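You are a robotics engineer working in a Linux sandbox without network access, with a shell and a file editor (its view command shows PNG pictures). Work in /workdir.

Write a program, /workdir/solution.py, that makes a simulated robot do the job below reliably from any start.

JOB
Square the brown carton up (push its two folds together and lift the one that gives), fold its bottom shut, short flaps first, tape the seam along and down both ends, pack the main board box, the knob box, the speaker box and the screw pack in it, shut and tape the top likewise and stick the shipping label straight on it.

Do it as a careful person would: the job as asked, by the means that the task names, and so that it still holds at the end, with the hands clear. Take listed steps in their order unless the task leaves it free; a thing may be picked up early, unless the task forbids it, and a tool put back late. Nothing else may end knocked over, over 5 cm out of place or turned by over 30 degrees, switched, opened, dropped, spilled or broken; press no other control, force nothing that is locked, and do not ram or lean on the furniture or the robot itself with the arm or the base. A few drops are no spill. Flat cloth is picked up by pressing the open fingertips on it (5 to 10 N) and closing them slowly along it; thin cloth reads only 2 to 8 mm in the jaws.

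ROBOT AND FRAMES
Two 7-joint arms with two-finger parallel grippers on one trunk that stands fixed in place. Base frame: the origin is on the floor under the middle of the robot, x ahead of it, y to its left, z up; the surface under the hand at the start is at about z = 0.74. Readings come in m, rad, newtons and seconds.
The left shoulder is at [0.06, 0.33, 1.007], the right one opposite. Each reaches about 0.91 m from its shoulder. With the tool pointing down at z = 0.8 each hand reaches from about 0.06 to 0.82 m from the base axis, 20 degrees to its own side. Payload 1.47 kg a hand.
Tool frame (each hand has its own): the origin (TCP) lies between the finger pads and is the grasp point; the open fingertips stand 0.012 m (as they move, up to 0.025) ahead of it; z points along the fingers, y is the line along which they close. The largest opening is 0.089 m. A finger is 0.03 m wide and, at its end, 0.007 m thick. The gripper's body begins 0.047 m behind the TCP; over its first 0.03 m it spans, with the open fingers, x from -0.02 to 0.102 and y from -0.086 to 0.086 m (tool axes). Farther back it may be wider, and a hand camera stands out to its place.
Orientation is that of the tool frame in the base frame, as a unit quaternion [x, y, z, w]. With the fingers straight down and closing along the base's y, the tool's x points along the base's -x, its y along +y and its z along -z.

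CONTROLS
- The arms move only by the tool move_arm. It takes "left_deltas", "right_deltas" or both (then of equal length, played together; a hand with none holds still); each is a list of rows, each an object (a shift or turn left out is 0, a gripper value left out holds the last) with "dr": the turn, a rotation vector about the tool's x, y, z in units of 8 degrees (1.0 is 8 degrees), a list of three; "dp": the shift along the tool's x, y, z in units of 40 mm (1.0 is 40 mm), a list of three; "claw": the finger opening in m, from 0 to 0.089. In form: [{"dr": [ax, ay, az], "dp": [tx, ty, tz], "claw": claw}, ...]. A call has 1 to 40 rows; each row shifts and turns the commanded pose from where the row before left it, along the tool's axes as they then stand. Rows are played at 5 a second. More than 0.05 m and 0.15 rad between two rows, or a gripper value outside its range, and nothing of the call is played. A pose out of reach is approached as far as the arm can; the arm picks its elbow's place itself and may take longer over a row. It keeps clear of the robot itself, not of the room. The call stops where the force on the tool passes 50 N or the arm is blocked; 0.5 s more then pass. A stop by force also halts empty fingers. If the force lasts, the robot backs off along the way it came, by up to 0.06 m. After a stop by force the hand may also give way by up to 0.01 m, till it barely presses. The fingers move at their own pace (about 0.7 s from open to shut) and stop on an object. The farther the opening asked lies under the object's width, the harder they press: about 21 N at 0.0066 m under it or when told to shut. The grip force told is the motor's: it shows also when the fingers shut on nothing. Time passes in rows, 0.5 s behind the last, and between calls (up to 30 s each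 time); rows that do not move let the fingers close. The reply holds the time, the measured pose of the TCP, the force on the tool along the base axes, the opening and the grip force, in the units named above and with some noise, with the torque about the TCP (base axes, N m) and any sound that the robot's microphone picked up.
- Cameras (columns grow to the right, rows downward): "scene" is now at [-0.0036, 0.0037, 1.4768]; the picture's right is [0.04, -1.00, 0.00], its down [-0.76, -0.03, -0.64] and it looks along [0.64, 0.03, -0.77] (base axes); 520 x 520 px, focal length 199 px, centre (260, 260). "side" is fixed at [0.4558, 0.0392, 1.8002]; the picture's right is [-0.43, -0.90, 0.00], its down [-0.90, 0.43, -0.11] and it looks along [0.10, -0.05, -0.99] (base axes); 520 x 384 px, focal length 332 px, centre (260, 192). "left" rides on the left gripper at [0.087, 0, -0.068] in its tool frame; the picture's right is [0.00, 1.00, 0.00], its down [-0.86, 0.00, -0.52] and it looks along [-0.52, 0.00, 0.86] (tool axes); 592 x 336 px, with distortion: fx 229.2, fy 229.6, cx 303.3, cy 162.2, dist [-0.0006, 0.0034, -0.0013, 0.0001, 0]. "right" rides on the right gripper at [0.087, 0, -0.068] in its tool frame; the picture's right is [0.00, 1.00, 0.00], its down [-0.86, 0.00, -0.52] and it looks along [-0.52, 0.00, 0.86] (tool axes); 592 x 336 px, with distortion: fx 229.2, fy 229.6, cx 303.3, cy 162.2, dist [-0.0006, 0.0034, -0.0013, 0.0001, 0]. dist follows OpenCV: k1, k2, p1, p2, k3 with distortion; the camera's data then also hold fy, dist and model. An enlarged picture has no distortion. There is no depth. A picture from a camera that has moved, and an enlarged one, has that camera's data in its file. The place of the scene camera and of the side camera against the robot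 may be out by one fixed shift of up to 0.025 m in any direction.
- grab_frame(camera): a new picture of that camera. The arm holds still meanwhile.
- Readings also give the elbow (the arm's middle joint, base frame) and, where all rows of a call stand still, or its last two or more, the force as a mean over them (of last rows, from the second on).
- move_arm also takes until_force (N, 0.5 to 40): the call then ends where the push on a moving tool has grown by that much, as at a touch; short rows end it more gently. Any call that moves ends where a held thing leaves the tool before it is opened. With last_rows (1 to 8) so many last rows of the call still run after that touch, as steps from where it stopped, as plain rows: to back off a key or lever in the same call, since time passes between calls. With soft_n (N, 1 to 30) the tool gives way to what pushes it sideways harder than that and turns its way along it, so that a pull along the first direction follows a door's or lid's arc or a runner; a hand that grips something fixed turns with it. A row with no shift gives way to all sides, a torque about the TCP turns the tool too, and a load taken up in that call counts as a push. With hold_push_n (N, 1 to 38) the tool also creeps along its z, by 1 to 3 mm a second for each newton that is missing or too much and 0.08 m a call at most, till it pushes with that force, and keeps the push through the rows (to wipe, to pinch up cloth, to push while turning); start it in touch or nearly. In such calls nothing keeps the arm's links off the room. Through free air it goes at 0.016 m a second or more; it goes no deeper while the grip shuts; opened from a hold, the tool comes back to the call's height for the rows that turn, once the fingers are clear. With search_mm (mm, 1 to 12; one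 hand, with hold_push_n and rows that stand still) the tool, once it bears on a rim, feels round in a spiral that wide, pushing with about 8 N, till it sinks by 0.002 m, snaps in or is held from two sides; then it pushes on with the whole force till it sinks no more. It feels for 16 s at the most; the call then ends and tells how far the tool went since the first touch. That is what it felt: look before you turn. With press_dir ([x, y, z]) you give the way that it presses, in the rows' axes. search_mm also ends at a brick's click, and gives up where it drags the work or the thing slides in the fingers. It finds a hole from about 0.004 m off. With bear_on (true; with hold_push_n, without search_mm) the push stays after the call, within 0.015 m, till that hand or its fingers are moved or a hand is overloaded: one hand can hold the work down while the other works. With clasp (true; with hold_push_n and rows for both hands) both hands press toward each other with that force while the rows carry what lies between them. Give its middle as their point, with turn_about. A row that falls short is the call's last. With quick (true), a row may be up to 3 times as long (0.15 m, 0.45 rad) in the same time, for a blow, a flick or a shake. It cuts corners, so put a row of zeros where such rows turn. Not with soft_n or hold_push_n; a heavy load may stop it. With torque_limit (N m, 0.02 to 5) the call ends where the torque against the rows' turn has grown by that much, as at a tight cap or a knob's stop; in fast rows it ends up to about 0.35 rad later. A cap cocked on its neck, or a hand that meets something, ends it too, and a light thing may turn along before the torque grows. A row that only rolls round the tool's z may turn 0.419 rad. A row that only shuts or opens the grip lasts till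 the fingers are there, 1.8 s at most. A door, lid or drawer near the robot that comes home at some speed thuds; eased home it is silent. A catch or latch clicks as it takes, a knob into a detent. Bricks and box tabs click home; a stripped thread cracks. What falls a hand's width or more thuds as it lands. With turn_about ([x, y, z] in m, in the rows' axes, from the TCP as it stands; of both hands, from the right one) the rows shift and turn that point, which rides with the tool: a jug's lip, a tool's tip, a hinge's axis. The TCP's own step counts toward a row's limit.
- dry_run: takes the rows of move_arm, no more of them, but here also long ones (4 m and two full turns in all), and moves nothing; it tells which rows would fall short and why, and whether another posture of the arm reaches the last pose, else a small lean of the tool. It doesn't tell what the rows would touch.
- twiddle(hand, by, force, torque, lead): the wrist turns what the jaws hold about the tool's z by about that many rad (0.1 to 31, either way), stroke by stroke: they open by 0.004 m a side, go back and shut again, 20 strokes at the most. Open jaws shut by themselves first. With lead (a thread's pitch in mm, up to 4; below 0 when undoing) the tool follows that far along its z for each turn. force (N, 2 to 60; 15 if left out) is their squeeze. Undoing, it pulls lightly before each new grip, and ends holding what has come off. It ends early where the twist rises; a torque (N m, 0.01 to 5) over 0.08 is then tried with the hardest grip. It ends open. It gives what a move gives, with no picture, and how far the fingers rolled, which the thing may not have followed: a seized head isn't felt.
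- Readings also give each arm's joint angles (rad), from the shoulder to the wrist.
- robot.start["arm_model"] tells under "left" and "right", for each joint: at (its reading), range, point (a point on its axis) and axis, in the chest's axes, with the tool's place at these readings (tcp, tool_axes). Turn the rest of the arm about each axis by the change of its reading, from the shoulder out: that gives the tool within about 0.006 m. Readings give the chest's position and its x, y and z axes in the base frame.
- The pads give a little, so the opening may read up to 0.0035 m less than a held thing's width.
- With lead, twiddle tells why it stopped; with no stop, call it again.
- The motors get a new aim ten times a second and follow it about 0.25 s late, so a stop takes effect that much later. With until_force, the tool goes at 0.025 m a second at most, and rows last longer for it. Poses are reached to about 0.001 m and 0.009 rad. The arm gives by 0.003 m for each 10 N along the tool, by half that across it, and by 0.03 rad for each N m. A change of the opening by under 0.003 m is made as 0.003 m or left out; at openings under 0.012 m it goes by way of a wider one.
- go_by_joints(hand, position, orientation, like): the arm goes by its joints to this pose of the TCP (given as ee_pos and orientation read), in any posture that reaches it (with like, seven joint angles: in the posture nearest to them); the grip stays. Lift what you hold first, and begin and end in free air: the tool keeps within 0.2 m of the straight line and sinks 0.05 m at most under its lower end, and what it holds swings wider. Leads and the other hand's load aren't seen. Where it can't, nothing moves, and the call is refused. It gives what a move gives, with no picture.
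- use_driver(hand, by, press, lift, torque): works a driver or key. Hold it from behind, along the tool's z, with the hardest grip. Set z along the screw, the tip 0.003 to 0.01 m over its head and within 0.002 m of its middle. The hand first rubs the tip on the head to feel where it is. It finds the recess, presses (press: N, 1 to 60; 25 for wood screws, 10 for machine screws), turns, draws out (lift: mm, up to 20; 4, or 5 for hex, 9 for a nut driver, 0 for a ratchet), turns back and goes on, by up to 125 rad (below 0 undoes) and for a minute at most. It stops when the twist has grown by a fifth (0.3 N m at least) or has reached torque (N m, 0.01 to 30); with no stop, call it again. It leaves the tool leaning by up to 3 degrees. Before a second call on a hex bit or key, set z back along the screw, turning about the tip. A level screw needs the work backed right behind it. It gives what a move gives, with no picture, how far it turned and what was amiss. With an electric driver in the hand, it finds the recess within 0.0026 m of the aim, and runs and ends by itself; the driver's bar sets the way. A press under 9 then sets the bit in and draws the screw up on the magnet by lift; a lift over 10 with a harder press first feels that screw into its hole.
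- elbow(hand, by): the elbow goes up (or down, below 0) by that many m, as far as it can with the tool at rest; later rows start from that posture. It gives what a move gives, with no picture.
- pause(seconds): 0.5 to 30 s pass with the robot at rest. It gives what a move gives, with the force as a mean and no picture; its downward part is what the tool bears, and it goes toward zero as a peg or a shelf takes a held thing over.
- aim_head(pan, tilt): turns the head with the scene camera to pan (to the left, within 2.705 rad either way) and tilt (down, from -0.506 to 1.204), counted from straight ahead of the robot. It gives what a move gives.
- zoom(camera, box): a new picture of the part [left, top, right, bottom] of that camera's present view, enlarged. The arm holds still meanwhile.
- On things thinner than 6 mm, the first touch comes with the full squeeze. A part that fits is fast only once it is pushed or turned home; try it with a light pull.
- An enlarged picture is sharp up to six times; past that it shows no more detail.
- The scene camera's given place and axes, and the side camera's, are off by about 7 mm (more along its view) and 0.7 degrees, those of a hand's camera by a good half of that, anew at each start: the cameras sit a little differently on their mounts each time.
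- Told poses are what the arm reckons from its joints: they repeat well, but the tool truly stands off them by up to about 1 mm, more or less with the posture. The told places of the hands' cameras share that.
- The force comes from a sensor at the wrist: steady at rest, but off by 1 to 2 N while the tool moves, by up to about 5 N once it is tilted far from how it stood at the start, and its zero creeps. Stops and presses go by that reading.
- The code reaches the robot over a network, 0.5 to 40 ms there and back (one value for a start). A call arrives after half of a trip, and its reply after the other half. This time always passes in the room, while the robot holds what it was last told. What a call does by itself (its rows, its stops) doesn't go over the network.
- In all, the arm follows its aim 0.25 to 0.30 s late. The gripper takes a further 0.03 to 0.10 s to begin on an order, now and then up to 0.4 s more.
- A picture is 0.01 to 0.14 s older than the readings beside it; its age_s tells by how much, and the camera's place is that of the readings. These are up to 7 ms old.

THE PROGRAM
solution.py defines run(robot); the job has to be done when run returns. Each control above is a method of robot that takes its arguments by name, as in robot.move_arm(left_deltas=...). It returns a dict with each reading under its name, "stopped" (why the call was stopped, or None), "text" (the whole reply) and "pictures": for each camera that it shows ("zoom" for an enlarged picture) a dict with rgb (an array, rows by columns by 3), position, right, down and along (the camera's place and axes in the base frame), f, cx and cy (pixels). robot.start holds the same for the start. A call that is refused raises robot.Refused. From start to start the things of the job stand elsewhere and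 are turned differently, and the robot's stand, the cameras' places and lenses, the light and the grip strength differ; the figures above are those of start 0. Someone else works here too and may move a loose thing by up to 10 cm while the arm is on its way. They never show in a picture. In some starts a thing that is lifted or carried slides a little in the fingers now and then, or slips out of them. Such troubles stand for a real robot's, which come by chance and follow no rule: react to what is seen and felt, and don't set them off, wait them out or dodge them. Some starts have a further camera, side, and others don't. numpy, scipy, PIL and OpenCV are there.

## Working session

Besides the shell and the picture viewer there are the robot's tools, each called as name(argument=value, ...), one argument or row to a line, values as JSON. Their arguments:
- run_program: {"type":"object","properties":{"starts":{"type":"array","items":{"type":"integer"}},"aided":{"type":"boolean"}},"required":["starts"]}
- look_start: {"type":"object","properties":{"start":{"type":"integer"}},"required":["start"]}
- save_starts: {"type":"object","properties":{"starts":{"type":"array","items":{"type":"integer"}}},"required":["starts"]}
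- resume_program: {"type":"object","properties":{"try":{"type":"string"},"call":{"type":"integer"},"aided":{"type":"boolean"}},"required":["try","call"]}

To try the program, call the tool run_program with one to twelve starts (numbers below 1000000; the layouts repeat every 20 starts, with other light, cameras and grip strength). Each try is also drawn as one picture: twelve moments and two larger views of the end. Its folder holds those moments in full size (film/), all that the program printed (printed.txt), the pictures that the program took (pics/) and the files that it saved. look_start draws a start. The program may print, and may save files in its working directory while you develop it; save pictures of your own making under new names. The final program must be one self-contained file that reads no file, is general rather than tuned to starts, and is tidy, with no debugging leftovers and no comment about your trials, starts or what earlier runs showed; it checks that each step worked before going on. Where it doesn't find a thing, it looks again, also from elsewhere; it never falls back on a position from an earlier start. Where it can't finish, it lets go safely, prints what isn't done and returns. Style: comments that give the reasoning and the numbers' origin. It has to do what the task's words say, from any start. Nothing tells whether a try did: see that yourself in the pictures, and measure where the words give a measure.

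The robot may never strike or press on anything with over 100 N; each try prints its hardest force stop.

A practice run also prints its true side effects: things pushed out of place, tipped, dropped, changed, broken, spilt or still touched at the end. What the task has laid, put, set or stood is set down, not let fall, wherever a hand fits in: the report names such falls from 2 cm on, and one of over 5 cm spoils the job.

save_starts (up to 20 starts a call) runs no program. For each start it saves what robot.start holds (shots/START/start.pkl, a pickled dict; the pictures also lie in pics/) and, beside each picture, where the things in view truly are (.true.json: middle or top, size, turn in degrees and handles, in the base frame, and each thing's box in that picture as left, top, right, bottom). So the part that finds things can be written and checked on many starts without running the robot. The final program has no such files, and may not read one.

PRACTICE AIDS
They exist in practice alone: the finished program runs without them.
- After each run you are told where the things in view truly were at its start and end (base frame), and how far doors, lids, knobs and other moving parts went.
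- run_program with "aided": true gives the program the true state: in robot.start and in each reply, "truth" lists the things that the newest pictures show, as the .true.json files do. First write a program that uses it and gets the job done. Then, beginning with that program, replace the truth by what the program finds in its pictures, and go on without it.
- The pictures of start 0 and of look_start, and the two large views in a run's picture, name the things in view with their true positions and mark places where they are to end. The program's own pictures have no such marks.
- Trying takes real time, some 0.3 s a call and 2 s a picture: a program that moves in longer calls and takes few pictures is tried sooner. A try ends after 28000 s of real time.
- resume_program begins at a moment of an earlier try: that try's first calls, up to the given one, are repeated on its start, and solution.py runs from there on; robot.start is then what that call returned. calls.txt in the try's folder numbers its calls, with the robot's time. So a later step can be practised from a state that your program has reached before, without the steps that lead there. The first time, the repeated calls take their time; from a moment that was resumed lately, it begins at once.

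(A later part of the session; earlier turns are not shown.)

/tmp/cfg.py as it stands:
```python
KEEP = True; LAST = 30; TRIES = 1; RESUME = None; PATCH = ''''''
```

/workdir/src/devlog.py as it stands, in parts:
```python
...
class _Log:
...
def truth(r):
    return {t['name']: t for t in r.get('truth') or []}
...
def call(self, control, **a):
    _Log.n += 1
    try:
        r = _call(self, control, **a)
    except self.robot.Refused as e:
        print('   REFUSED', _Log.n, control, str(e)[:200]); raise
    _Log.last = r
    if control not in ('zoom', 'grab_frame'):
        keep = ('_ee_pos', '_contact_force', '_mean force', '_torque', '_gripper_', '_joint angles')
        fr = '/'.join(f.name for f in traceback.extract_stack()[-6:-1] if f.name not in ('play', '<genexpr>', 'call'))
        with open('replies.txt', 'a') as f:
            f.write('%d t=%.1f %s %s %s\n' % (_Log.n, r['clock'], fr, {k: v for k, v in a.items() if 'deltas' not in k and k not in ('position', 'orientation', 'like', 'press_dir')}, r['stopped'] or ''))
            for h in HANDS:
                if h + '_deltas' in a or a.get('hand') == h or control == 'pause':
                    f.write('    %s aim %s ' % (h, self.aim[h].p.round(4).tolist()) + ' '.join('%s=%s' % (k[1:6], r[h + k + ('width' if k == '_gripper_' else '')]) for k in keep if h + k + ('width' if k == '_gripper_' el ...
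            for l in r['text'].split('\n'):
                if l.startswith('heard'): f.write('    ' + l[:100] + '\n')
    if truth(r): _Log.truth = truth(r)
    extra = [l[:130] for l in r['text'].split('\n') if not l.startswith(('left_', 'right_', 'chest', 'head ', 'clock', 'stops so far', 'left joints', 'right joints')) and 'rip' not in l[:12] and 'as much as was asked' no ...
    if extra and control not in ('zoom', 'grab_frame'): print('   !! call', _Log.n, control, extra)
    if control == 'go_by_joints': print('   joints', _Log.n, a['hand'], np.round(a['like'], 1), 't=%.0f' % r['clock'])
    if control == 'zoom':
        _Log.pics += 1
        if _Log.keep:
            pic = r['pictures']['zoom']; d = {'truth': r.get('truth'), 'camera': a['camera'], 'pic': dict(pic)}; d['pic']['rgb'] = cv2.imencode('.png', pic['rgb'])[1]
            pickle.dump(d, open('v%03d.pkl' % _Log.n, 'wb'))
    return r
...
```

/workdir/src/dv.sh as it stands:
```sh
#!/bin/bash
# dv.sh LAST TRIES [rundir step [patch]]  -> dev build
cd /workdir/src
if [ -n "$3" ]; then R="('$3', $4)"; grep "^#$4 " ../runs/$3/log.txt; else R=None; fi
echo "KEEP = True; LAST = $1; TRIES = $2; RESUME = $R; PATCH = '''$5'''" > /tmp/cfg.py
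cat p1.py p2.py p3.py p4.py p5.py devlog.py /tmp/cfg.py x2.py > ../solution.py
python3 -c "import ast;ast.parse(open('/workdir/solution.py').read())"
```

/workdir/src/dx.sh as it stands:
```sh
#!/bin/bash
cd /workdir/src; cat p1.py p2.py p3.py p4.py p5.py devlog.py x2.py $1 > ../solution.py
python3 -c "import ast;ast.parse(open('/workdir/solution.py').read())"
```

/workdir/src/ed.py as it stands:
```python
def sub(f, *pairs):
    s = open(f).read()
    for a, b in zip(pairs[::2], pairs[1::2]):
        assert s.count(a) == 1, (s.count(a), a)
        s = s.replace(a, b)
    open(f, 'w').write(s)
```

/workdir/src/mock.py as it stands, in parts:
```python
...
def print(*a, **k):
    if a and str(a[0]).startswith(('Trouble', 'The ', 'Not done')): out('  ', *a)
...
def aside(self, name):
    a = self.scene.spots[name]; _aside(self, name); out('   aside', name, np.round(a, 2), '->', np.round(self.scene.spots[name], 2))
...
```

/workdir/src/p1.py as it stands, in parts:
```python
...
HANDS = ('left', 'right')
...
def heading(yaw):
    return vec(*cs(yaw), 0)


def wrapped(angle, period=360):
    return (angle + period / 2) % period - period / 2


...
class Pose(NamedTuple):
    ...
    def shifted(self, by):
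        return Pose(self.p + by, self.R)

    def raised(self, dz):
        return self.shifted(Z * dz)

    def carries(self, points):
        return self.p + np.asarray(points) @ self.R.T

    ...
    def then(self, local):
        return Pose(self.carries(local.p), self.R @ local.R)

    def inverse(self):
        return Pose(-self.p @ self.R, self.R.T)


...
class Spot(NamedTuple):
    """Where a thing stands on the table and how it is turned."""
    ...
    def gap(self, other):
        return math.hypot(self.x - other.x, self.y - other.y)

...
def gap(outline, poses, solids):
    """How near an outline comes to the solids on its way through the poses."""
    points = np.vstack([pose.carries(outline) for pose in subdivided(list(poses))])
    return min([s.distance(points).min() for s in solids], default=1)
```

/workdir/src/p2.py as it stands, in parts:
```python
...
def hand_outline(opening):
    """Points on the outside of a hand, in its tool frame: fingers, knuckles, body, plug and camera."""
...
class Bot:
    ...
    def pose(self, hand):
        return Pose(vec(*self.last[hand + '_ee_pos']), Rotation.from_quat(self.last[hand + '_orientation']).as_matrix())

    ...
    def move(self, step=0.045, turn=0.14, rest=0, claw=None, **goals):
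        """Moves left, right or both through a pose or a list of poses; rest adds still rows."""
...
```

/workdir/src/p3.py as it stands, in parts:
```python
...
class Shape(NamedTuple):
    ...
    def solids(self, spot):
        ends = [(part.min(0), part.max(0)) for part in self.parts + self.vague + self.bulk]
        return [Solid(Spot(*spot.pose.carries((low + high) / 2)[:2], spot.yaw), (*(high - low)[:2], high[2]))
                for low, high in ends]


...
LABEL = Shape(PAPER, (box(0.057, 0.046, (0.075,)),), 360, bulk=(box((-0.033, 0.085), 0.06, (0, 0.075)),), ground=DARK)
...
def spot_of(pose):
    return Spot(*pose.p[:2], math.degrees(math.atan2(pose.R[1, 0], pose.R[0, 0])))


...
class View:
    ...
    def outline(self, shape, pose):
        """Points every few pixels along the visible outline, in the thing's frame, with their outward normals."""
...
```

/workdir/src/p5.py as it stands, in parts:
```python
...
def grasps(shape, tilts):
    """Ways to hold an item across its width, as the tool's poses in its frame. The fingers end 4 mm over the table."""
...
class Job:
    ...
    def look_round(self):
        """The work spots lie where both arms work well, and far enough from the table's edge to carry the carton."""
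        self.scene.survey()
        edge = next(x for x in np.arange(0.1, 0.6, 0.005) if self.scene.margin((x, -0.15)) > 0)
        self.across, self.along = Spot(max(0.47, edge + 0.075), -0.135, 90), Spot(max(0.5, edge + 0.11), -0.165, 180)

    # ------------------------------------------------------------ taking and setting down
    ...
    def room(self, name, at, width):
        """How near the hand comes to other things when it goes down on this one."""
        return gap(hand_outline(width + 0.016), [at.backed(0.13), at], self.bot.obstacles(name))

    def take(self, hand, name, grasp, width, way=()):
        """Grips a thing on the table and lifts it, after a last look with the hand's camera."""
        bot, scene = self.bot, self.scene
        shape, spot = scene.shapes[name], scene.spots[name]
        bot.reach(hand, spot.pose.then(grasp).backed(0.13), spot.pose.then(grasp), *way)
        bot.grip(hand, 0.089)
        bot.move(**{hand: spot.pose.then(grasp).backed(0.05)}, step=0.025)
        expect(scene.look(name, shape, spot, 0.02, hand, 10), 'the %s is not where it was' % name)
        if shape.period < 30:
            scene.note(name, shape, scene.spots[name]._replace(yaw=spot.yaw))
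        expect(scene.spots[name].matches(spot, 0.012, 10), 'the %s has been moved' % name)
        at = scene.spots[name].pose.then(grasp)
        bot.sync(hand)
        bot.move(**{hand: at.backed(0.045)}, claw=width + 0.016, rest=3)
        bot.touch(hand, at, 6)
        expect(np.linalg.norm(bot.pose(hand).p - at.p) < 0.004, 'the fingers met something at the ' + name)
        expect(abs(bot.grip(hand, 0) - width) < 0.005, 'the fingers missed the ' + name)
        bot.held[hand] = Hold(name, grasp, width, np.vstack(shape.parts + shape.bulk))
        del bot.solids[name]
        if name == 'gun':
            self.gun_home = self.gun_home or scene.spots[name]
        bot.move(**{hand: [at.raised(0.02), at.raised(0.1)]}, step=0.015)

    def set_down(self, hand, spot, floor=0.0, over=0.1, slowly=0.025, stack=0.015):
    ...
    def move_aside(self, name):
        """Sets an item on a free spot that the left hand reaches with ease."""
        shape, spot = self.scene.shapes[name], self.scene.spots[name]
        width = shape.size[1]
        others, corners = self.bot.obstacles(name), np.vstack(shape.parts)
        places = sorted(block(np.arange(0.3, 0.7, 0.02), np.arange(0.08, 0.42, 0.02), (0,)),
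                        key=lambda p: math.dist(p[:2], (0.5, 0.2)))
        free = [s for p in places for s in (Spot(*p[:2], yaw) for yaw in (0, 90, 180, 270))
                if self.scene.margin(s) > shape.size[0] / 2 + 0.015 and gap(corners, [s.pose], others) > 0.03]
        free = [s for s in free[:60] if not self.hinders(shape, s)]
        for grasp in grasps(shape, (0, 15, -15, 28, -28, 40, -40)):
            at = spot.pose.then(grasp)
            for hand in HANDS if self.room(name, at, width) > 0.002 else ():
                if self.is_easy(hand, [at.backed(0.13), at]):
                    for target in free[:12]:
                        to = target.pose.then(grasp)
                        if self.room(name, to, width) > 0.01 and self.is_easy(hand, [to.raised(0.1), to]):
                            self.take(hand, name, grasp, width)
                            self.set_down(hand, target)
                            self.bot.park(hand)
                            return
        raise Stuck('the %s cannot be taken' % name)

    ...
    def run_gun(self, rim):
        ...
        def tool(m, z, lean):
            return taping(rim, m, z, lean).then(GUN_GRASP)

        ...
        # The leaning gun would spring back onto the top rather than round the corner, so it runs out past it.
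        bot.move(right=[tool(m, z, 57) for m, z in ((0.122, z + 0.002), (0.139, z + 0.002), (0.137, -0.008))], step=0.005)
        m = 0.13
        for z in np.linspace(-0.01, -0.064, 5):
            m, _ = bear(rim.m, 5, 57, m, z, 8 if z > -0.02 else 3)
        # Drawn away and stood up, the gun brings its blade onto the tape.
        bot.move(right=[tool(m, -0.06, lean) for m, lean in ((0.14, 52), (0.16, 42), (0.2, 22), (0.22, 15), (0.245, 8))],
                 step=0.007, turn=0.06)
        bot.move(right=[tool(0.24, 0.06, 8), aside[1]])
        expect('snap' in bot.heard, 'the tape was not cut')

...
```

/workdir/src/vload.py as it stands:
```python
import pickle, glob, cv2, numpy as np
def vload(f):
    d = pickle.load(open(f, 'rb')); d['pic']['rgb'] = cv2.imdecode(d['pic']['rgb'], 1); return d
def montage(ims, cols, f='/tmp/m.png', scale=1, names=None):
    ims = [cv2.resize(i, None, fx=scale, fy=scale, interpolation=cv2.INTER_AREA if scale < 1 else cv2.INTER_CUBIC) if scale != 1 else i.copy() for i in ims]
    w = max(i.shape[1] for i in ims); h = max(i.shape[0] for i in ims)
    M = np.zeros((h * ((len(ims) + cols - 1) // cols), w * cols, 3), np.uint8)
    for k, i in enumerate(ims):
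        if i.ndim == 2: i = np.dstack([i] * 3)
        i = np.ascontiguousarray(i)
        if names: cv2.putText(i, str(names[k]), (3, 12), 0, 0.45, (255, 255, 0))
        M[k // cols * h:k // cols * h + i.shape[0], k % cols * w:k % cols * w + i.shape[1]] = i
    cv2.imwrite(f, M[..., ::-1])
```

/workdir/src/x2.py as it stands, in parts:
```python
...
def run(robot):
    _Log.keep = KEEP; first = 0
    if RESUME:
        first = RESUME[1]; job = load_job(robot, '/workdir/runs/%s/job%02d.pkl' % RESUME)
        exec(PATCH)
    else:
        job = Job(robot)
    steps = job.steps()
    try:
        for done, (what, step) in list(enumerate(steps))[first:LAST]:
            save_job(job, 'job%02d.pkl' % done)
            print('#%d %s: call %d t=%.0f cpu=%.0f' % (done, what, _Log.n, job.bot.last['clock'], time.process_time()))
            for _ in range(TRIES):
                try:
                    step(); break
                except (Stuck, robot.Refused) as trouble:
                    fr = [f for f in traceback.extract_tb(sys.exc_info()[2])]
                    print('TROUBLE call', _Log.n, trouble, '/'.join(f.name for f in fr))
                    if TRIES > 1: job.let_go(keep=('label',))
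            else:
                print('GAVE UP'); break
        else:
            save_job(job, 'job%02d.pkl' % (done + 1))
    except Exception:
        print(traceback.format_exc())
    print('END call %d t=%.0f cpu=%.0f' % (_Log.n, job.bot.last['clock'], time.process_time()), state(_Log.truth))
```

```bash
cd /workdir/src; python3 - <<'E'
from ed import sub
sub('p5.py', '''        for grasp in grasps(shape, (0, 15, -15, 28, -28, 40, -40)):
            at = spot.pose.then(grasp)
            for hand in HANDS if self.room(name, at, width) > 0.002 else ():
''', '''        rooms = [(self.room(name, spot.pose.then(g), width), g) for g in grasps(shape, (0, 15, -15, 28, -28, 40, -40))]
        for room, grasp in sorted(rooms, key=lambda pair: -min(pair[0], 0.004)):
            at = spot.pose.then(grasp)
            for hand in HANDS if room > -0.003 else ():
''', "hand_outline(width + 0.016)", "hand_outline(width + 0.014)", "claw=width + 0.016", "claw=width + 0.014")
sub('devlog.py', '''    if truth(r): _Log.truth = truth(r)
''', '''    if truth(r):
        _Log.truth = truth(r)
        for h, hold in self.held.items():
            key = {'gun': 'blue tape gun', 'label': 'shipping label'}.get(hold.name, hold.name); t = _Log.truth.get(key)
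            if t:
                m = self.pose(h).then(hold.grasp.inverse()); c = m.inverse().carries(t['centre'])
                print('    held', _Log.n, hold.name, (c * 1000).round(1), 'tilt', t.get('tilt'), '%.0f' % math.degrees(math.acos(np.clip(m.R[2, 2], -1, 1))), 'yaw %.0f' % wrapped(t['yaw'] - spot_of(m).yaw, 90))
''')
E
(OMP_NUM_THREADS=1 python3 mock.py 13 16 17 > /tmp/m1.txt 2>&1 & OMP_NUM_THREADS=1 python3 mock.py 18 19 0 > /tmp/m2.txt 2>&1; wait; cut -c1-170 /tmp/m1.txt /tmp/m2.txt | grep -v hand-hand)
```

```text
== layout 13
   aside speaker box [  0.42   0.11 136.  ] -> [0.52 0.26 0.  ]
   aside screw pack [ 0.33  0.08 96.  ] -> [ 0.6   0.26 90.  ]
   The carton is packed, taped and labelled.
   load left label -0.005 make_room:249/move_aside:275/take:169
   strain right -2.734 tape:522/run_gun:561
   load right leaflet -0.021 tape:522/run_gun:586
   limit right 0.057 tape:522/run_gun:604
   hand left label -0.005 turn_over:411/carry:368
   hand left label -0.001 fold_far_flap:478
   sim 1097 s, 511 calls, 25 jumps, cpu 117
== layout 16
   aside main board box [ 0.43  0.05 45.  ] -> [ 0.56  0.24 90.  ]
   The carton is packed, taped and labelled.
   strain right -2.734 tape:522/run_gun:561
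   sim 1099 s, 510 calls, 21 jumps, cpu 96
== layout 17
   aside main board box [  0.49  -0.04 169.  ] -> [0.5  0.26 0.  ]
   The carton is packed, taped and labelled.
   strain right -2.732 tape:522/run_gun:561
   limit right 0.079 tape:522/run_gun:604
   sim 1092 s, 510 calls, 22 jumps, cpu 114
== layout 18
   aside main board box [  0.52  -0.02 243.  ] -> [0.5  0.26 0.  ]
   The carton is packed, taped and labelled.
   strain right -2.734 tape:522/run_gun:561
   sim 1095 s, 510 calls, 20 jumps, cpu 110
== layout 19
   The carton is packed, taped and labelled.
   strain right -2.736 tape:522/run_gun:561
   sim 1068 s, 498 calls, 18 jumps, cpu 76
== layout 0
   aside screw pack [ 0.81 -0.06 62.  ] -> [  0.56   0.16 180.  ]
   The carton is packed, taped and labelled.
   strain right -2.749 tape:522/run_gun:561
   sim 1080 s, 498 calls, 25 jumps, cpu 125
```

```bash
cd /workdir/src; python3 - <<'E'
from ed import sub
sub('p5.py', '''        bot.move(right=[tool(0.24, 0.06, 8), aside[1]])
''', '''        bot.move(right=[tool(0.19, 0.03, 8), aside[1]])
''',
'''        """The work spots lie where both arms work well, and far enough from the table's edge to carry the carton."""
''', '''        """The work spots lie where both arms work well, far enough from the table's edge to carry the carton, and
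        far enough from the label feeder for the left hand to come down between them."""
''',
'''        self.across, self.along = Spot(max(0.47, edge + 0.075), -0.135, 90), Spot(max(0.5, edge + 0.11), -0.165, 180)
''', '''        feeder = self.scene.spots['label'].pose.carries(np.vstack(LABEL.parts + LABEL.bulk))
        x = max(0.5, edge + 0.11)
        self.across = Spot(max(0.47, edge + 0.075), -0.135, 90)
        self.along = Spot(x, max(min([-0.165, *feeder[feeder[:, 0] < x + 0.12, 1] - 0.275]), -0.2), 180)
''',
'''        bot.move(**{hand: [at.raised(0.02), at.raised(0.1)]}, step=0.015)
''', '''        swerve = max([0 * X] + [0.02 * heading(a) for a in range(0, 360, 45)],    # from under the label's overhang
                     key=lambda by: min(gap(bot.outline(hand), [at.raised(0.04).shifted(by)], bot.solids['label']), 0.008))
        bot.move(**{hand: [at.raised(0.01), at.raised(0.035).shifted(swerve), at.raised(0.1).shifted(swerve)]}, step=0.015)
''')
E
(OMP_NUM_THREADS=1 python3 mock.py 13 > /tmp/m1.txt 2>&1 & OMP_NUM_THREADS=1 python3 mock.py 11 > /tmp/m2.txt 2>&1; wait; cut -c1-170 /tmp/m1.txt /tmp/m2.txt | grep -v hand-hand); ./dv.sh 30 3
```

```text
== layout 13
   aside speaker box [  0.42   0.11 136.  ] -> [0.52 0.26 0.  ]
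   aside screw pack [ 0.33  0.08 96.  ] -> [ 0.6   0.26 90.  ]
   The carton is packed, taped and labelled.
   load left label -0.005 make_room:255/move_aside:281/take:175
   strain right -2.737 tape:528/run_gun:567
   load right leaflet -0.021 tape:528/run_gun:592
   hand left label -0.001 fold_far_flap:484
   sim 1099 s, 510 calls, 26 jumps, cpu 109
== layout 11
   aside main board box [ 0.4   0.02 87.  ] -> [0.5  0.26 0.  ]
   aside screw pack [  0.7   -0.11 224.  ] -> [0.38 0.26 0.  ]
   The carton is packed, taped and labelled.
   strain right -2.736 tape:528/run_gun:567
   sim 1111 s, 509 calls, 26 jumps, cpu 124
```

run_program(
  starts=[1,2,5,6,8,12,13,14],
  aided=true,
)

```text
start 1: the program ran to its end; ended at 801 s after 408 calls; force stops 0; side effects: none; picture: runs/045_start1/film.png
truly, at the start (base frame, m): brown carton middle [0.566, -0.121, 0.742], turned -90.0 degrees; main board box middle [0.506, 0.11, 0.753], turned 9.0 degrees; brown carton inside top [0.524, -0.121, 0.833], turned -90.0 degrees; knob box middle [0.499, 0.247, 0.754], turned 131.0 degrees; speaker box middle [0.591, 0.06, 0.755], turned -120.0 degrees; screw pack middle [0.595, 0.273, 0.756], turned -153.0 degrees; shipping label middle [0.725, 0.14, 0.815], turned -62.0 degrees; brown carton left bottom flap middle [0.476, -0.096, 0.749], turned to 0.0 degrees (shut 90.0, open 0.0); brown carton front bottom flap middle [0.472, -0.121, 0.742], turned to 0.0 degrees (shut 90.0, open 0.0); brown carton back bottom flap middle [0.473, -0.301, 0.752], turned to 0.0 degrees (shut 90.0, open 0.0); brown carton left wall middle [0.566, -0.096, 0.749], turned to 2.0 degrees (shut 90.0, open 0.0); brown carton back wall middle [0.567, -0.301, 0.752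], turned to 178.0 degrees (shut 90.0, open 0.0); brown carton left top flap middle [0.656, -0.095, 0.749], turned to 0.0 degrees (shut 90.0, open 0.0); brown carton front top flap middle [0.66, -0.121, 0.742], turned to 0.0 degrees (shut 90.0, open 0.0); label feeder middle [0.748, 0.152, 0.777], turned -62.0 degrees; brown carton back top flap middle [0.661, -0.3, 0.752], turned to 0.0 degrees (shut 90.0, open 0.0)
truly, at the end (base frame, m): brown carton middle [0.402, -0.127, 0.79], turned 88.0 degrees; main board box middle [0.429, -0.18, 0.76], turned 179.0 degrees; brown carton inside top [0.494, -0.129, 0.748], turned 88.0 degrees; knob box middle [0.426, -0.076, 0.761], turned -2.0 degrees; speaker box middle [0.58, 0.18, 0.755], turned -90.0 degrees; screw pack middle [0.595, 0.273, 0.756], turned -153.0 degrees; shipping label middle [0.725, 0.14, 0.815], turned -62.0 degrees; brown carton left top flap middle [0.49, -0.246, 0.88], turned to 0.1 degrees (shut 90.0, open 0.0); brown carton left wall middle [0.49, -0.246, 0.79], turned to 89.6 degrees (shut 90.0, open 0.0); brown carton front top flap middle [0.402, -0.127, 0.884], turned to 0.4 degrees (shut 90.0, open 0.0)
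truly, parts that move: brown carton left bottom flap turns from 90 (shut) to 0 (open) degrees: 0 at the start, 0 to 108 on the way, 89.7 at the end; brown carton front bottom flap turns from 90 (shut) to 0 (open) degrees: 0 at the start, -0.3 to 90.3 on the way, 90 at the end; brown carton back bottom flap turns from 90 (shut) to 0 (open) degrees: 0 at the start, -1.2 to 90.3 on the way, 90 at the end; brown carton left wall turns from 90 (shut) to 0 (open) degrees: 2 at the start, 2 to 135 on the way, 89.6 at the end; brown carton back wall turns from 90 (shut) to 0 (open) degrees: 178 at the start, 45 to 178 on the way, 90.4 at the end; brown carton left top flap turns from 90 (shut) to 0 (open) degrees: 0 at the start, 0 to 0.5 on the way, 0.1 at the end; brown carton front top flap turns from 90 (shut) to 0 (open) degrees: 0 at the start, -0.1 to 3.6 on the way, 0.4 at the end; brown carton back top flap turns from 90 (shut) to 0 (open) degrees: 0 at the start, -1.9 to 1.1 on the way, -0.5 at the end

start 2: the program ran to its end; ended at 774 s after 386 calls; force stops 0; side effects: none; picture: runs/045_start2/film.png
truly, at the start (base frame, m): brown carton middle [0.475, -0.155, 0.742], turned -81.0 degrees; main board box middle [0.473, 0.063, 0.753], turned 20.0 degrees; brown carton inside top [0.433, -0.161, 0.833], turned -81.0 degrees; knob box middle [0.55, 0.209, 0.754], turned -59.0 degrees; speaker box middle [0.704, 0.267, 0.755], turned -123.0 degrees; screw pack middle [0.609, 0.072, 0.756], turned 85.0 degrees; shipping label middle [0.685, 0.14, 0.815], turned -90.0 degrees; brown carton left bottom flap middle [0.382, -0.143, 0.749], turned to 0.0 degrees (shut 90.0, open 0.0); brown carton front bottom flap middle [0.382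, -0.169, 0.742], turned to 0.0 degrees (shut 90.0, open 0.0); brown carton left wall middle [0.471, -0.13, 0.749], turned to 2.0 degrees (shut 90.0, open 0.0); brown carton back bottom flap middle [0.409, -0.346, 0.752], turned to 0.0 degrees (shut 90.0, open 0.0); brown carton back wall middle [0.502, -0.332, 0.752], turned to 178.0 degrees (shut 90.0, open 0.0); brown carton left top flap middle [0.56, -0.116, 0.749], turned to 0.0 degrees (shut 90.0, open 0.0); brown carton front top flap middle [0.568, -0.141, 0.742], turned to 0.0 degrees (shut 90.0, open 0.0); brown carton back top flap middle [0.594, -0.319, 0.752], turned to 0.0 degrees (shut 90.0, open 0.0); label feeder middle [0.711, 0.14, 0.777], turned -90.0 degrees
truly, at the end (base frame, m): brown carton middle [0.38, -0.14, 0.79], turned 90.0 degrees; main board box middle [0.41, -0.192, 0.76], turned -179.0 degrees; brown carton inside top [0.471, -0.139, 0.748], turned 90.0 degrees; knob box middle [0.403, -0.087, 0.761], turned -180.0 degrees; speaker box middle [0.704, 0.267, 0.755], turned -123.0 degrees; screw pack middle [0.609, 0.072, 0.756], turned 85.0 degrees; shipping label middle [0.685, 0.14, 0.815], turned -90.0 degrees; brown carton left top flap middle [0.472, -0.254, 0.88], turned to -0.0 degrees (shut 90.0, open 0.0); brown carton left wall middle [0.472, -0.254, 0.79], turned to 88.5 degrees (shut 90.0, open 0.0); brown carton front top flap middle [0.38, -0.14, 0.884], turned to 0.0 degrees (shut 90.0, open 0.0); blue tape gun middle [0.583, -0.564, 0.769], turned 16.0 degrees
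truly, parts that move: brown carton left bottom flap turns from 90 (shut) to 0 (open) degrees: 0 at the start, 0 to 113.2 on the way, 89.7 at the end; brown carton front bottom flap turns from 90 (shut) to 0 (open) degrees: 0 at the start, -0.1 to 90.3 on the way, 90 at the end; brown carton left wall turns from 90 (shut) to 0 (open) degrees: 2 at the start, 2 to 135 on the way, 88.5 at the end; brown carton back bottom flap turns from 90 (shut) to 0 (open) degrees: 0 at the start, -0.1 to 90.3 on the way, 90 at the end; brown carton back wall turns from 90 (shut) to 0 (open) degrees: 178 at the start, 45 to 178 on the way, 91.5 at the end; brown carton left top flap turns from 90 (shut) to 0 (open) degrees: 0 at the start, 0 to 0 on the way, -0 at the end; brown carton front top flap turns from 90 (shut) to 0 (open) degrees: 0 at the start, 0 to 2.3 on the way, 0 at the end; brown carton back top flap turns from 90 (shut) to 0 (open) degrees: 0 at the start, -1.6 to 0.9 on the way, 0.1 at the end

start 5: the program ran to its end; ended at 733 s after 400 calls; force stops 0; side effects: none; picture: runs/045_start5/film.png
truly, at the start (base frame, m): brown carton middle [0.514, -0.086, 0.742], turned -88.0 degrees; main board box middle [0.456, 0.124, 0.753], turned -83.0 degrees; brown carton inside top [0.472, -0.087, 0.833], turned -88.0 degrees; knob box middle [0.385, 0.24, 0.754], turned -177.0 degrees; speaker box middle [0.591, 0.246, 0.755], turned -108.0 degrees; screw pack middle [0.449, 0.292, 0.756], turned 6.0 degrees; shipping label middle [0.615, 0.126, 0.815], turned -86.0 degrees; brown carton left bottom flap middle [0.423, -0.064, 0.749], turned to 0.0 degrees (shut 90.0, open 0.0); brown carton front bottom flap middle [0.42, -0.089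, 0.742], turned to 0.0 degrees (shut 90.0, open 0.0); brown carton back bottom flap middle [0.425, -0.269, 0.752], turned to 0.0 degrees (shut 90.0, open 0.0); brown carton left wall middle [0.513, -0.061, 0.749], turned to 2.0 degrees (shut 90.0, open 0.0); brown carton back wall middle [0.519, -0.266, 0.752], turned to 178.0 degrees (shut 90.0, open 0.0); brown carton left top flap middle [0.603, -0.058, 0.749], turned to 0.0 degrees (shut 90.0, open 0.0); brown carton front top flap middle [0.607, -0.083, 0.742], turned to 0.0 degrees (shut 90.0, open 0.0); brown carton back top flap middle [0.613, -0.263, 0.752], turned to 0.0 degrees (shut 90.0, open 0.0); label feeder middle [0.641, 0.128, 0.777], turned -86.0 degrees
truly, at the end (base frame, m): brown carton middle [0.379, -0.14, 0.79], turned 90.0 degrees; main board box middle [0.41, -0.189, 0.76], turned 0.0 degrees; brown carton inside top [0.471, -0.14, 0.748], turned 90.0 degrees; knob box middle [0.406, -0.086, 0.761], turned 179.0 degrees; speaker box middle [0.591, 0.246, 0.755], turned -108.0 degrees; screw pack middle [0.449, 0.292, 0.756], turned 6.0 degrees; shipping label middle [0.615, 0.126, 0.815], turned -86.0 degrees; brown carton left top flap middle [0.471, -0.254, 0.88], turned to -0.0 degrees (shut 90.0, open 0.0); blue tape gun middle [0.523, -0.547, 0.769], turned 5.0 degrees; brown carton left wall middle [0.471, -0.254, 0.79], turned to 88.2 degrees (shut 90.0, open 0.0); brown carton front top flap middle [0.379, -0.14, 0.884], turned to -0.1 degrees (shut 90.0, open 0.0)
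truly, parts that move: brown carton left bottom flap turns from 90 (shut) to 0 (open) degrees: 0 at the start, 0 to 110.1 on the way, 89.7 at the end; brown carton front bottom flap turns from 90 (shut) to 0 (open) degrees: 0 at the start, -0.1 to 90.3 on the way, 90 at the end; brown carton back bottom flap turns from 90 (shut) to 0 (open) degrees: 0 at the start, 0 to 90.3 on the way, 90 at the end; brown carton left wall turns from 90 (shut) to 0 (open) degrees: 2 at the start, 2 to 135 on the way, 88.2 at the end; brown carton back wall turns from 90 (shut) to 0 (open) degrees: 178 at the start, 45 to 178 on the way, 91.8 at the end; brown carton left top flap turns from 90 (shut) to 0 (open) degrees: 0 at the start, 0 to 0 on the way, -0 at the end; brown carton front top flap turns from 90 (shut) to 0 (open) degrees: 0 at the start, -0.2 to 4.3 on the way, -0.1 at the end; brown carton back top flap turns from 90 (shut) to 0 (open) degrees: 0 at the start, -2.6 to 1 on the way, 0.8 at the end

start 6: the program ran to its end; ended at 956 s after 497 calls; force stops 0; side effects: none; picture: runs/045_start6/film.png
truly, at the start (base frame, m): brown carton middle [0.565, -0.2, 0.742], turned -90.0 degrees; main board box middle [0.556, 0.012, 0.753], turned -115.0 degrees; brown carton inside top [0.523, -0.2, 0.833], turned -90.0 degrees; knob box middle [0.413, -0.016, 0.754], turned 176.0 degrees; speaker box middle [0.653, 0.169, 0.755], turned 11.0 degrees; screw pack middle [0.578, 0.17, 0.756], turned 109.0 degrees; shipping label middle [0.685, 0.04, 0.815], turned -90.0 degrees; brown carton left bottom flap middle [0.475, -0.175, 0.749], turned to 0.0 degrees (shut 90.0, open 0.0); brown carton front bottom flap middle [0.471, -0.2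, 0.742], turned to 0.0 degrees (shut 90.0, open 0.0); brown carton back bottom flap middle [0.471, -0.38, 0.752], turned to 0.0 degrees (shut 90.0, open 0.0); brown carton left wall middle [0.565, -0.175, 0.749], turned to 2.0 degrees (shut 90.0, open 0.0); brown carton back wall middle [0.565, -0.38, 0.752], turned to 178.0 degrees (shut 90.0, open 0.0); brown carton left top flap middle [0.655, -0.175, 0.749], turned to 0.0 degrees (shut 90.0, open 0.0); brown carton front top flap middle [0.659, -0.2, 0.742], turned to 0.0 degrees (shut 90.0, open 0.0)
truly, at the end (base frame, m): brown carton middle [0.38, -0.14, 0.79], turned 90.0 degrees; main board box middle [0.411, -0.19, 0.76], turned 0.0 degrees; brown carton inside top [0.471, -0.139, 0.748], turned 90.0 degrees; knob box middle [0.406, -0.086, 0.761], turned 0.0 degrees; speaker box middle [0.484, -0.173, 0.762], turned 0.0 degrees; screw pack middle [0.578, 0.17, 0.756], turned 109.0 degrees; shipping label middle [0.685, 0.04, 0.815], turned -90.0 degrees; brown carton left top flap middle [0.472, -0.254, 0.88], turned to 0.3 degrees (shut 90.0, open 0.0); brown carton left wall middle [0.472, -0.254, 0.79], turned to 88.5 degrees (shut 90.0, open 0.0); brown carton front top flap middle [0.379, -0.14, 0.884], turned to -0.3 degrees (shut 90.0, open 0.0); blue tape gun middle [0.587, -0.657, 0.769], turned 9.0 degrees
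truly, parts that move: brown carton left bottom flap turns from 90 (shut) to 0 (open) degrees: 0 at the start, 0 to 110 on the way, 89.7 at the end; brown carton front bottom flap turns from 90 (shut) to 0 (open) degrees: 0 at the start, 0 to 90.3 on the way, 90 at the end; brown carton back bottom flap turns from 90 (shut) to 0 (open) degrees: 0 at the start, -1.7 to 90.3 on the way, 90 at the end; brown carton left wall turns from 90 (shut) to 0 (open) degrees: 2 at the start, 2 to 135 on the way, 88.5 at the end; brown carton back wall turns from 90 (shut) to 0 (open) degrees: 178 at the start, 45 to 178 on the way, 91.5 at the end; brown carton left top flap turns from 90 (shut) to 0 (open) degrees: 0 at the start, -0.3 to 0.8 on the way, 0.3 at the end; brown carton front top flap turns from 90 (shut) to 0 (open) degrees: 0 at the start, -4.3 to 3.1 on the way, -0.3 at the end; brown carton right bottom flap turns from 90 (shut) to 0 (open) degrees: -0 at the start, -0 to 109.8 on the way, 89.7 at the end

start 8: the program ran to its end; ended at 708 s after 375 calls; force stops 0; side effects: none; picture: runs/045_start8/film.png
truly, at the start (base frame, m): brown carton middle [0.526, -0.094, 0.742], turned -97.0 degrees; main board box middle [0.436, 0.13, 0.753], turned 7.0 degrees; brown carton inside top [0.484, -0.089, 0.833], turned -97.0 degrees; knob box middle [0.428, 0.34, 0.754], turned 98.0 degrees; speaker box middle [0.54, 0.244, 0.755], turned -107.0 degrees; screw pack middle [0.524, 0.374, 0.756], turned -34.0 degrees; shipping label middle [0.669, 0.197, 0.815], turned -72.0 degrees; brown carton left bottom flap middle [0.44, -0.058, 0.749], turned to 0.0 degrees (shut 90.0, open 0.0); brown carton front bottom flap middle [0.433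, -0.083, 0.742], turned to 0.0 degrees (shut 90.0, open 0.0); brown carton left wall middle [0.529, -0.069, 0.749], turned to 2.0 degrees (shut 90.0, open 0.0); brown carton back bottom flap middle [0.411, -0.261, 0.752], turned to 0.0 degrees (shut 90.0, open 0.0); brown carton back wall middle [0.505, -0.272, 0.752], turned to 178.0 degrees (shut 90.0, open 0.0); label feeder middle [0.693, 0.204, 0.777], turned -72.0 degrees; brown carton left top flap middle [0.619, -0.08, 0.749], turned to 0.0 degrees (shut 90.0, open 0.0); brown carton front top flap middle [0.619, -0.105, 0.742], turned to 0.0 degrees (shut 90.0, open 0.0); brown carton back top flap middle [0.598, -0.284, 0.752], turned to 0.0 degrees (shut 90.0, open 0.0)
truly, at the end (base frame, m): brown carton middle [0.379, -0.137, 0.79], turned 90.0 degrees; main board box middle [0.409, -0.189, 0.76], turned -179.0 degrees; brown carton inside top [0.471, -0.137, 0.748], turned 90.0 degrees; knob box middle [0.403, -0.088, 0.761], turned 0.0 degrees; speaker box middle [0.54, 0.244, 0.755], turned -107.0 degrees; screw pack middle [0.524, 0.374, 0.756], turned -34.0 degrees; shipping label middle [0.669, 0.197, 0.815], turned -72.0 degrees; brown carton left top flap middle [0.471, -0.253, 0.88], turned to -0.0 degrees (shut 90.0, open 0.0); brown carton left wall middle [0.471, -0.253, 0.79], turned to 89.5 degrees (shut 90.0, open 0.0); brown carton front top flap middle [0.379, -0.137, 0.884], turned to 0.1 degrees (shut 90.0, open 0.0); blue tape gun middle [0.638, -0.501, 0.769], turned 11.0 degrees
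truly, parts that move: brown carton left bottom flap turns from 90 (shut) to 0 (open) degrees: 0 at the start, 0 to 110.7 on the way, 89.7 at the end; brown carton front bottom flap turns from 90 (shut) to 0 (open) degrees: 0 at the start, -0.1 to 90.3 on the way, 90 at the end; brown carton left wall turns from 90 (shut) to 0 (open) degrees: 2 at the start, 2 to 135 on the way, 89.5 at the end; brown carton back bottom flap turns from 90 (shut) to 0 (open) degrees: 0 at the start, -0.2 to 90.3 on the way, 90 at the end; brown carton back wall turns from 90 (shut) to 0 (open) degrees: 178 at the start, 45 to 178 on the way, 90.5 at the end; brown carton left top flap turns from 90 (shut) to 0 (open) degrees: 0 at the start, 0 to 0 on the way, -0 at the end; brown carton front top flap turns from 90 (shut) to 0 (open) degrees: 0 at the start, 0 to 2.7 on the way, 0.1 at the end; brown carton back top flap turns from 90 (shut) to 0 (open) degrees: 0 at the start, -1.8 to 0.9 on the way, -0 at the end

start 12: the program ran to its end; ended at 813 s after 428 calls; force stops 0; side effects: none; picture: runs/045_start12/film.png
truly, at the start (base frame, m): brown carton middle [0.456, -0.193, 0.742], turned -77.0 degrees; main board box middle [0.404, 0.038, 0.753], turned -105.0 degrees; brown carton inside top [0.415, -0.202, 0.833], turned -77.0 degrees; knob box middle [0.621, 0.226, 0.754], turned 86.0 degrees; speaker box middle [0.513, 0.136, 0.755], turned -59.0 degrees; screw pack middle [0.419, 0.142, 0.756], turned -115.0 degrees; shipping label middle [0.618, 0.055, 0.815], turned -93.0 degrees; label feeder middle [0.644, 0.054, 0.777], turned -93.0 degrees; brown carton left bottom flap middle [0.363, -0.188, 0.749], turned to 0.0 degrees (shut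 90.0, open 0.0); brown carton left wall middle [0.45, -0.169, 0.749], turned to 2.0 degrees (shut 90.0, open 0.0); brown carton front bottom flap middle [0.364, -0.214, 0.742], turned to 0.0 degrees (shut 90.0, open 0.0); brown carton left top flap middle [0.538, -0.149, 0.749], turned to 0.0 degrees (shut 90.0, open 0.0); brown carton back bottom flap middle [0.404, -0.389, 0.752], turned to 0.0 degrees (shut 90.0, open 0.0); brown carton back wall middle [0.495, -0.369, 0.752], turned to 178.0 degrees (shut 90.0, open 0.0); brown carton front top flap middle [0.547, -0.172, 0.742], turned to 0.0 degrees (shut 90.0, open 0.0); brown carton back top flap middle [0.587, -0.348, 0.752], turned to 0.0 degrees (shut 90.0, open 0.0)
truly, at the end (base frame, m): brown carton middle [0.378, -0.137, 0.79], turned 90.0 degrees; main board box middle [0.41, -0.187, 0.76], turned 1.0 degrees; brown carton inside top [0.47, -0.136, 0.748], turned 90.0 degrees; knob box middle [0.463, -0.082, 0.761], turned 0.0 degrees; speaker box middle [0.483, -0.171, 0.762], turned -90.0 degrees; screw pack middle [0.419, 0.142, 0.756], turned -115.0 degrees; shipping label middle [0.618, 0.055, 0.815], turned -93.0 degrees; brown carton left top flap middle [0.471, -0.252, 0.88], turned to -0.0 degrees (shut 90.0, open 0.0); brown carton left wall middle [0.471, -0.251, 0.79], turned to 88.9 degrees (shut 90.0, open 0.0); brown carton front top flap middle [0.378, -0.137, 0.884], turned to -0.2 degrees (shut 90.0, open 0.0); blue tape gun middle [0.601, -0.558, 0.769], turned 3.0 degrees
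truly, parts that move: brown carton left bottom flap turns from 90 (shut) to 0 (open) degrees: 0 at the start, 0 to 112.6 on the way, 89.7 at the end; brown carton left wall turns from 90 (shut) to 0 (open) degrees: 2 at the start, 2 to 135 on the way, 88.9 at the end; brown carton front bottom flap turns from 90 (shut) to 0 (open) degrees: 0 at the start, -0.2 to 90.3 on the way, 90 at the end; brown carton left top flap turns from 90 (shut) to 0 (open) degrees: 0 at the start, 0 to 0 on the way, -0 at the end; brown carton back bottom flap turns from 90 (shut) to 0 (open) degrees: 0 at the start, 0 to 90.3 on the way, 89.9 at the end; brown carton back wall turns from 90 (shut) to 0 (open) degrees: 178 at the start, 45 to 178 on the way, 91.1 at the end; brown carton front top flap turns from 90 (shut) to 0 (open) degrees: 0 at the start, -0.2 to 3.8 on the way, -0.2 at the end; brown carton back top flap turns from 90 (shut) to 0 (open) degrees: 0 at the start, -1.8 to 0.7 on the way, -0.2 at the end

start 13: the program ran to its end; ended at 805 s after 410 calls; force stops 0; side effects: none; picture: runs/045_start13/film.png
truly, at the start (base frame, m): brown carton middle [0.36, -0.083, 0.742], turned -93.0 degrees; main board box middle [0.417, 0.318, 0.753], turned -161.0 degrees; brown carton inside top [0.318, -0.081, 0.833], turned -93.0 degrees; knob box middle [0.304, 0.31, 0.754], turned 27.0 degrees; speaker box middle [0.422, 0.106, 0.755], turned 46.0 degrees; screw pack middle [0.331, 0.083, 0.756], turned 6.0 degrees; shipping label middle [0.505, 0.139, 0.815], turned -88.0 degrees; label feeder middle [0.531, 0.14, 0.777], turned -88.0 degrees; brown carton left wall middle [0.361, -0.058, 0.749], turned to 2.0 degrees (shut 90.0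, open 0.0); brown carton left top flap middle [0.451, -0.062, 0.749], turned to 0.0 degrees (shut 90.0, open 0.0); brown carton front top flap middle [0.454, -0.088, 0.742], turned to 0.0 degrees (shut 90.0, open 0.0); brown carton left bottom flap middle [0.271, -0.053, 0.749], turned to 0.0 degrees (shut 90.0, open 0.0); brown carton front bottom flap middle [0.266, -0.078, 0.742], turned to 0.0 degrees (shut 90.0, open 0.0); brown carton back wall middle [0.351, -0.263, 0.752], turned to 178.0 degrees (shut 90.0, open 0.0); brown carton back top flap middle [0.445, -0.267, 0.752], turned to 0.0 degrees (shut 90.0, open 0.0); foam bin middle [0.863, 0.27, 1.103], turned -90.0 degrees
truly, at the end (base frame, m): brown carton middle [0.379, -0.14, 0.79], turned 90.0 degrees; main board box middle [0.409, -0.193, 0.76], turned 1.0 degrees; brown carton inside top [0.47, -0.14, 0.748], turned 90.0 degrees; knob box middle [0.404, -0.089, 0.761], turned 0.0 degrees; speaker box middle [0.52, 0.258, 0.755], turned -90.0 degrees; screw pack middle [0.42, 0.115, 0.756], turned 1.0 degrees; shipping label middle [0.505, 0.139, 0.815], turned -88.0 degrees; brown carton left top flap middle [0.471, -0.255, 0.88], turned to -0.0 degrees (shut 90.0, open 0.0); blue tape gun middle [0.472, -0.521, 0.769], turned 20.0 degrees; brown carton left wall middle [0.471, -0.255, 0.79], turned to 89.0 degrees (shut 90.0, open 0.0); brown carton front top flap middle [0.378, -0.14, 0.884], turned to -0.1 degrees (shut 90.0, open 0.0)
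truly, parts that move: brown carton left wall turns from 90 (shut) to 0 (open) degrees: 2 at the start, 2 to 135 on the way, 89 at the end; brown carton left top flap turns from 90 (shut) to 0 (open) degrees: 0 at the start, 0 to 0 on the way, -0 at the end; brown carton front top flap turns from 90 (shut) to 0 (open) degrees: 0 at the start, -0.1 to 2.8 on the way, -0.1 at the end; brown carton left bottom flap turns from 90 (shut) to 0 (open) degrees: 0 at the start, 0 to 111.3 on the way, 89.7 at the end; brown carton front bottom flap turns from 90 (shut) to 0 (open) degrees: 0 at the start, -0.1 to 90.3 on the way, 90 at the end; brown carton back wall turns from 90 (shut) to 0 (open) degrees: 178 at the start, 45 to 178 on the way, 91 at the end; brown carton back top flap turns from 90 (shut) to 0 (open) degrees: 0 at the start, -1.9 to 0.9 on the way, -0.1 at the end; brown carton back bottom flap turns from 90 (shut) to 0 (open) degrees: 0 at the start, 0 to 90.3 on the way, 90 at the end

start 14: the program ran to its end; ended at 324 s after 166 calls; force stops 0; side effects: none; picture: runs/045_start14/film.png
truly, at the start (base frame, m): brown carton middle [0.537, -0.222, 0.742], turned -84.0 degrees; main board box middle [0.588, 0.084, 0.753], turned 103.0 degrees; brown carton inside top [0.495, -0.226, 0.833], turned -84.0 degrees; knob box middle [0.786, 0.145, 0.754], turned 144.0 degrees; speaker box middle [0.553, 0.203, 0.755], turned 44.0 degrees; screw pack middle [0.639, -0.029, 0.756], turned -130.0 degrees; shipping label middle [0.753, -0.007, 0.815], turned -110.0 degrees; brown carton left bottom flap middle [0.445, -0.206, 0.749], turned to 0.0 degrees (shut 90.0, open 0.0); brown carton front bottom flap middle [0.444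, -0.232, 0.742], turned to 0.0 degrees (shut 90.0, open 0.0); brown carton left wall middle [0.534, -0.197, 0.749], turned to 2.0 degrees (shut 90.0, open 0.0); brown carton back bottom flap middle [0.462, -0.411, 0.752], turned to 0.0 degrees (shut 90.0, open 0.0); brown carton left top flap middle [0.624, -0.188, 0.749], turned to 0.0 degrees (shut 90.0, open 0.0); brown carton back wall middle [0.555, -0.401, 0.752], turned to 178.0 degrees (shut 90.0, open 0.0); brown carton front top flap middle [0.63, -0.212, 0.742], turned to 0.0 degrees (shut 90.0, open 0.0); brown carton back top flap middle [0.649, -0.391, 0.752], turned to 0.0 degrees (shut 90.0, open 0.0)
truly, at the end (base frame, m): brown carton middle [0.559, -0.35, 0.742], turned -78.0 degrees; main board box middle [0.588, 0.084, 0.753], turned 103.0 degrees; brown carton inside top [0.518, -0.359, 0.833], turned -78.0 degrees; knob box middle [0.786, 0.145, 0.754], turned 144.0 degrees; speaker box middle [0.553, 0.203, 0.755], turned 44.0 degrees; screw pack middle [0.461, 0.2, 0.756], turned -151.0 degrees; shipping label middle [0.753, -0.007, 0.815], turned -110.0 degrees; blue tape gun middle [0.679, -0.682, 0.769], turned -1.0 degrees; brown carton right wall middle [0.603, -0.551, 0.745], turned to 2.0 degrees (shut 90.0, open 0.0); brown carton back wall middle [0.598, -0.526, 0.752], turned to 178.0 degrees (shut 90.0, open 0.0); brown carton right bottom flap middle [0.515, -0.57, 0.745], turned to -0.1 degrees (shut 90.0, open 0.0); brown carton back bottom flap middle [0.506, -0.546, 0.752], turned to 0.4 degrees (shut 90.0, open 0.0); brown carton back top flap middle [0.689, -0.506, 0.752], turned to 0.3 degrees (shut 90.0, open 0.0); brown carton front bottom flap middle [0.468, -0.37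, 0.742], turned to 0.0 degrees (shut 90.0, open 0.0); brown carton front top flap middle [0.651, -0.33, 0.742], turned to 0.0 degrees (shut 90.0, open 0.0); brown carton left wall middle [0.554, -0.326, 0.749], turned to 2.0 degrees (shut 90.0, open 0.0)
truly, parts that move: brown carton left bottom flap turns from 90 (shut) to 0 (open) degrees: 0 at the start, 0 to 0.1 on the way, 0.1 at the end; brown carton front bottom flap turns from 90 (shut) to 0 (open) degrees: 0 at the start, 0 to 0.1 on the way, 0 at the end; brown carton left wall turns from 90 (shut) to 0 (open) degrees: 2 at the start, 2 to 2 on the way, 2 at the end; brown carton back bottom flap turns from 90 (shut) to 0 (open) degrees: 0 at the start, 0 to 0.5 on the way, 0.4 at the end; brown carton left top flap turns from 90 (shut) to 0 (open) degrees: 0 at the start, 0 to 0.1 on the way, 0.1 at the end; brown carton back wall turns from 90 (shut) to 0 (open) degrees: 178 at the start, 178 to 178 on the way, 178 at the end; brown carton front top flap turns from 90 (shut) to 0 (open) degrees: 0 at the start, 0 to 0.1 on the way, 0 at the end; brown carton back top flap turns from 90 (shut) to 0 (open) degrees: 0 at the start, 0 to 0.4 on the way, 0.3 at the end
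```

```bash
cd /workdir
for s in 1 2 5 6 8 12 13 14; do echo "== $s"; grep -E "TROUB|GAVE|Error|could not|^contains|^bite|REFUSED" runs/045_start$s/log.txt | cut -c1-130 | sed -E 's/([0-9]\.[0-9]{2})[0-9]+/\1/g; s/run\///; s/\/expect//; s/TROUBLE call/T/' | tr '\n' ';'; echo; done
```

```text
== 1
bite 12.29 10.32;T 80 the fold does not give square_up/push_folds;bite 12.67 4.86;contains main board box 0.35;T 327 the knob box is not where it was <lambda>/pack/take;contains knob box 0.0;contains knob box 0.0;T 369 the knob box is not in the carton <lambda>/pack;contains knob box 0.0;T 404 the knob box is not to be seen <lambda>/pack/locate;GAVE UP;
== 2
bite 15.29 4.63;contains main board box 0.44;contains knob box 0.0;T 315 the knob box is not in the carton <lambda>/pack;contains knob box 0.0;T 350 the knob box is not to be seen <lambda>/pack/locate;contains knob box 0.04;T 382 the knob box is not to be seen <lambda>/pack/locate;GAVE UP;
== 5
T 56 the gun slipped out of the fingers make_room/put_gun/take/move/play/call/call;bite 14.84 5.47;contains main board box 0.43;contains knob box 0.01;T 352 the knob box is not in the carton <lambda>/pack;contains knob box 0.0;T 387 the knob box is not to be seen <lambda>/pack/locate;T 396 the carton has been moved <lambda>/pack/swing/approach;GAVE UP;
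== 6
bite 12.32 4.14;contains main board box 0.41;contains knob box 0.07;T 365 the knob box is not in the carton <lambda>/pack;contains knob box 0.07;T 400 the knob box is not to be seen <lambda>/pack/locate;contains knob box 0.10;contains speaker box 0.09;T 436 the speaker box is not in the carton <lambda>/pack;contains speaker box 0.09;T 466 the speaker box is not to be seen <lambda>/pack/locate;contains speaker box 0.09;T 493 the speaker box is not to be seen <lambda>/pack/locate;GAVE UP;
== 8
bite 13.66 4.65;contains main board box 0.38;contains knob box 0.0;T 304 the knob box is not in the carton <lambda>/pack;contains knob box 0.0;T 339 the knob box is not to be seen <lambda>/pack/locate;contains knob box 0.0;T 371 the knob box is not to be seen <lambda>/pack/locate;GAVE UP;
== 12
bite 15.64 5.33;contains main board box 0.42;contains knob box 0.99;contains speaker box 0.09;T 367 the speaker box is not in the carton <lambda>/pack;contains speaker box 0.09;T 397 the speaker box is not to be seen <lambda>/pack/locate;contains speaker box 0.09;T 424 the speaker box is not to be seen <lambda>/pack/locate;GAVE UP;
== 13
T 66 the screw pack is not where it was make_room/move_aside/take;bite 20.08 4.94;contains main board box 0.35;contains knob box 0.02;T 339 the knob box is not in the carton <lambda>/pack;contains knob box 0.02;T 374 the knob box is not to be seen <lambda>/pack/locate;contains knob box 0.02;T 406 the knob box is not to be seen <lambda>/pack/locate;GAVE UP;
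== 14
bite 6.35 -0.31;T 83 the carton is not to be seen square_up/push_folds/lean_of_tube/locate;The right hand could not get clear: a move ended early: right hand out of reach, approached as far as the arm can: row 6 (row 6: t;The right hand could not get clear: a move ended early: right hand out of reach, approached as far as the arm can: row 1 (row 1: t;bite 4.98 0.30;T 132 the carton is not to be seen square_up/push_folds/lean_of_tube/locate;The right hand could not get clear: a move ended early: right hand out of reach, approached as far as the arm can: row 1 (row 1: t;The right hand could not get clear: a move ended early: right hand out of reach, approached as far as the arm can: row 1 (row 1: t;T 156 a finger did not get down beside the fold square_up/push_folds;The right hand could not get clear: a move ended early: right hand out of reach, approached as far as the arm can: row 6 (row 6: t;The right hand could not get clear: a move ended early: right hand out of reach, approached as far as the arm can: row 1 (row 1: t;GAVE UP;
```

```bash
cd /workdir/src; python3 - <<'E'
from vload import *
ims=[];names=[]
for s,n in ((1,369),(2,315),(6,436),(12,367),(13,339),(8,304)):
    ims.append(vload('/workdir/runs/045_start%d/v%03d.pkl'%(s,n))['pic']['rgb'][:,110:480]); names.append('%d/%d'%(s,n))
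montage(ims,3,scale=0.85,names=names)
E
```

```text
(no output)
```

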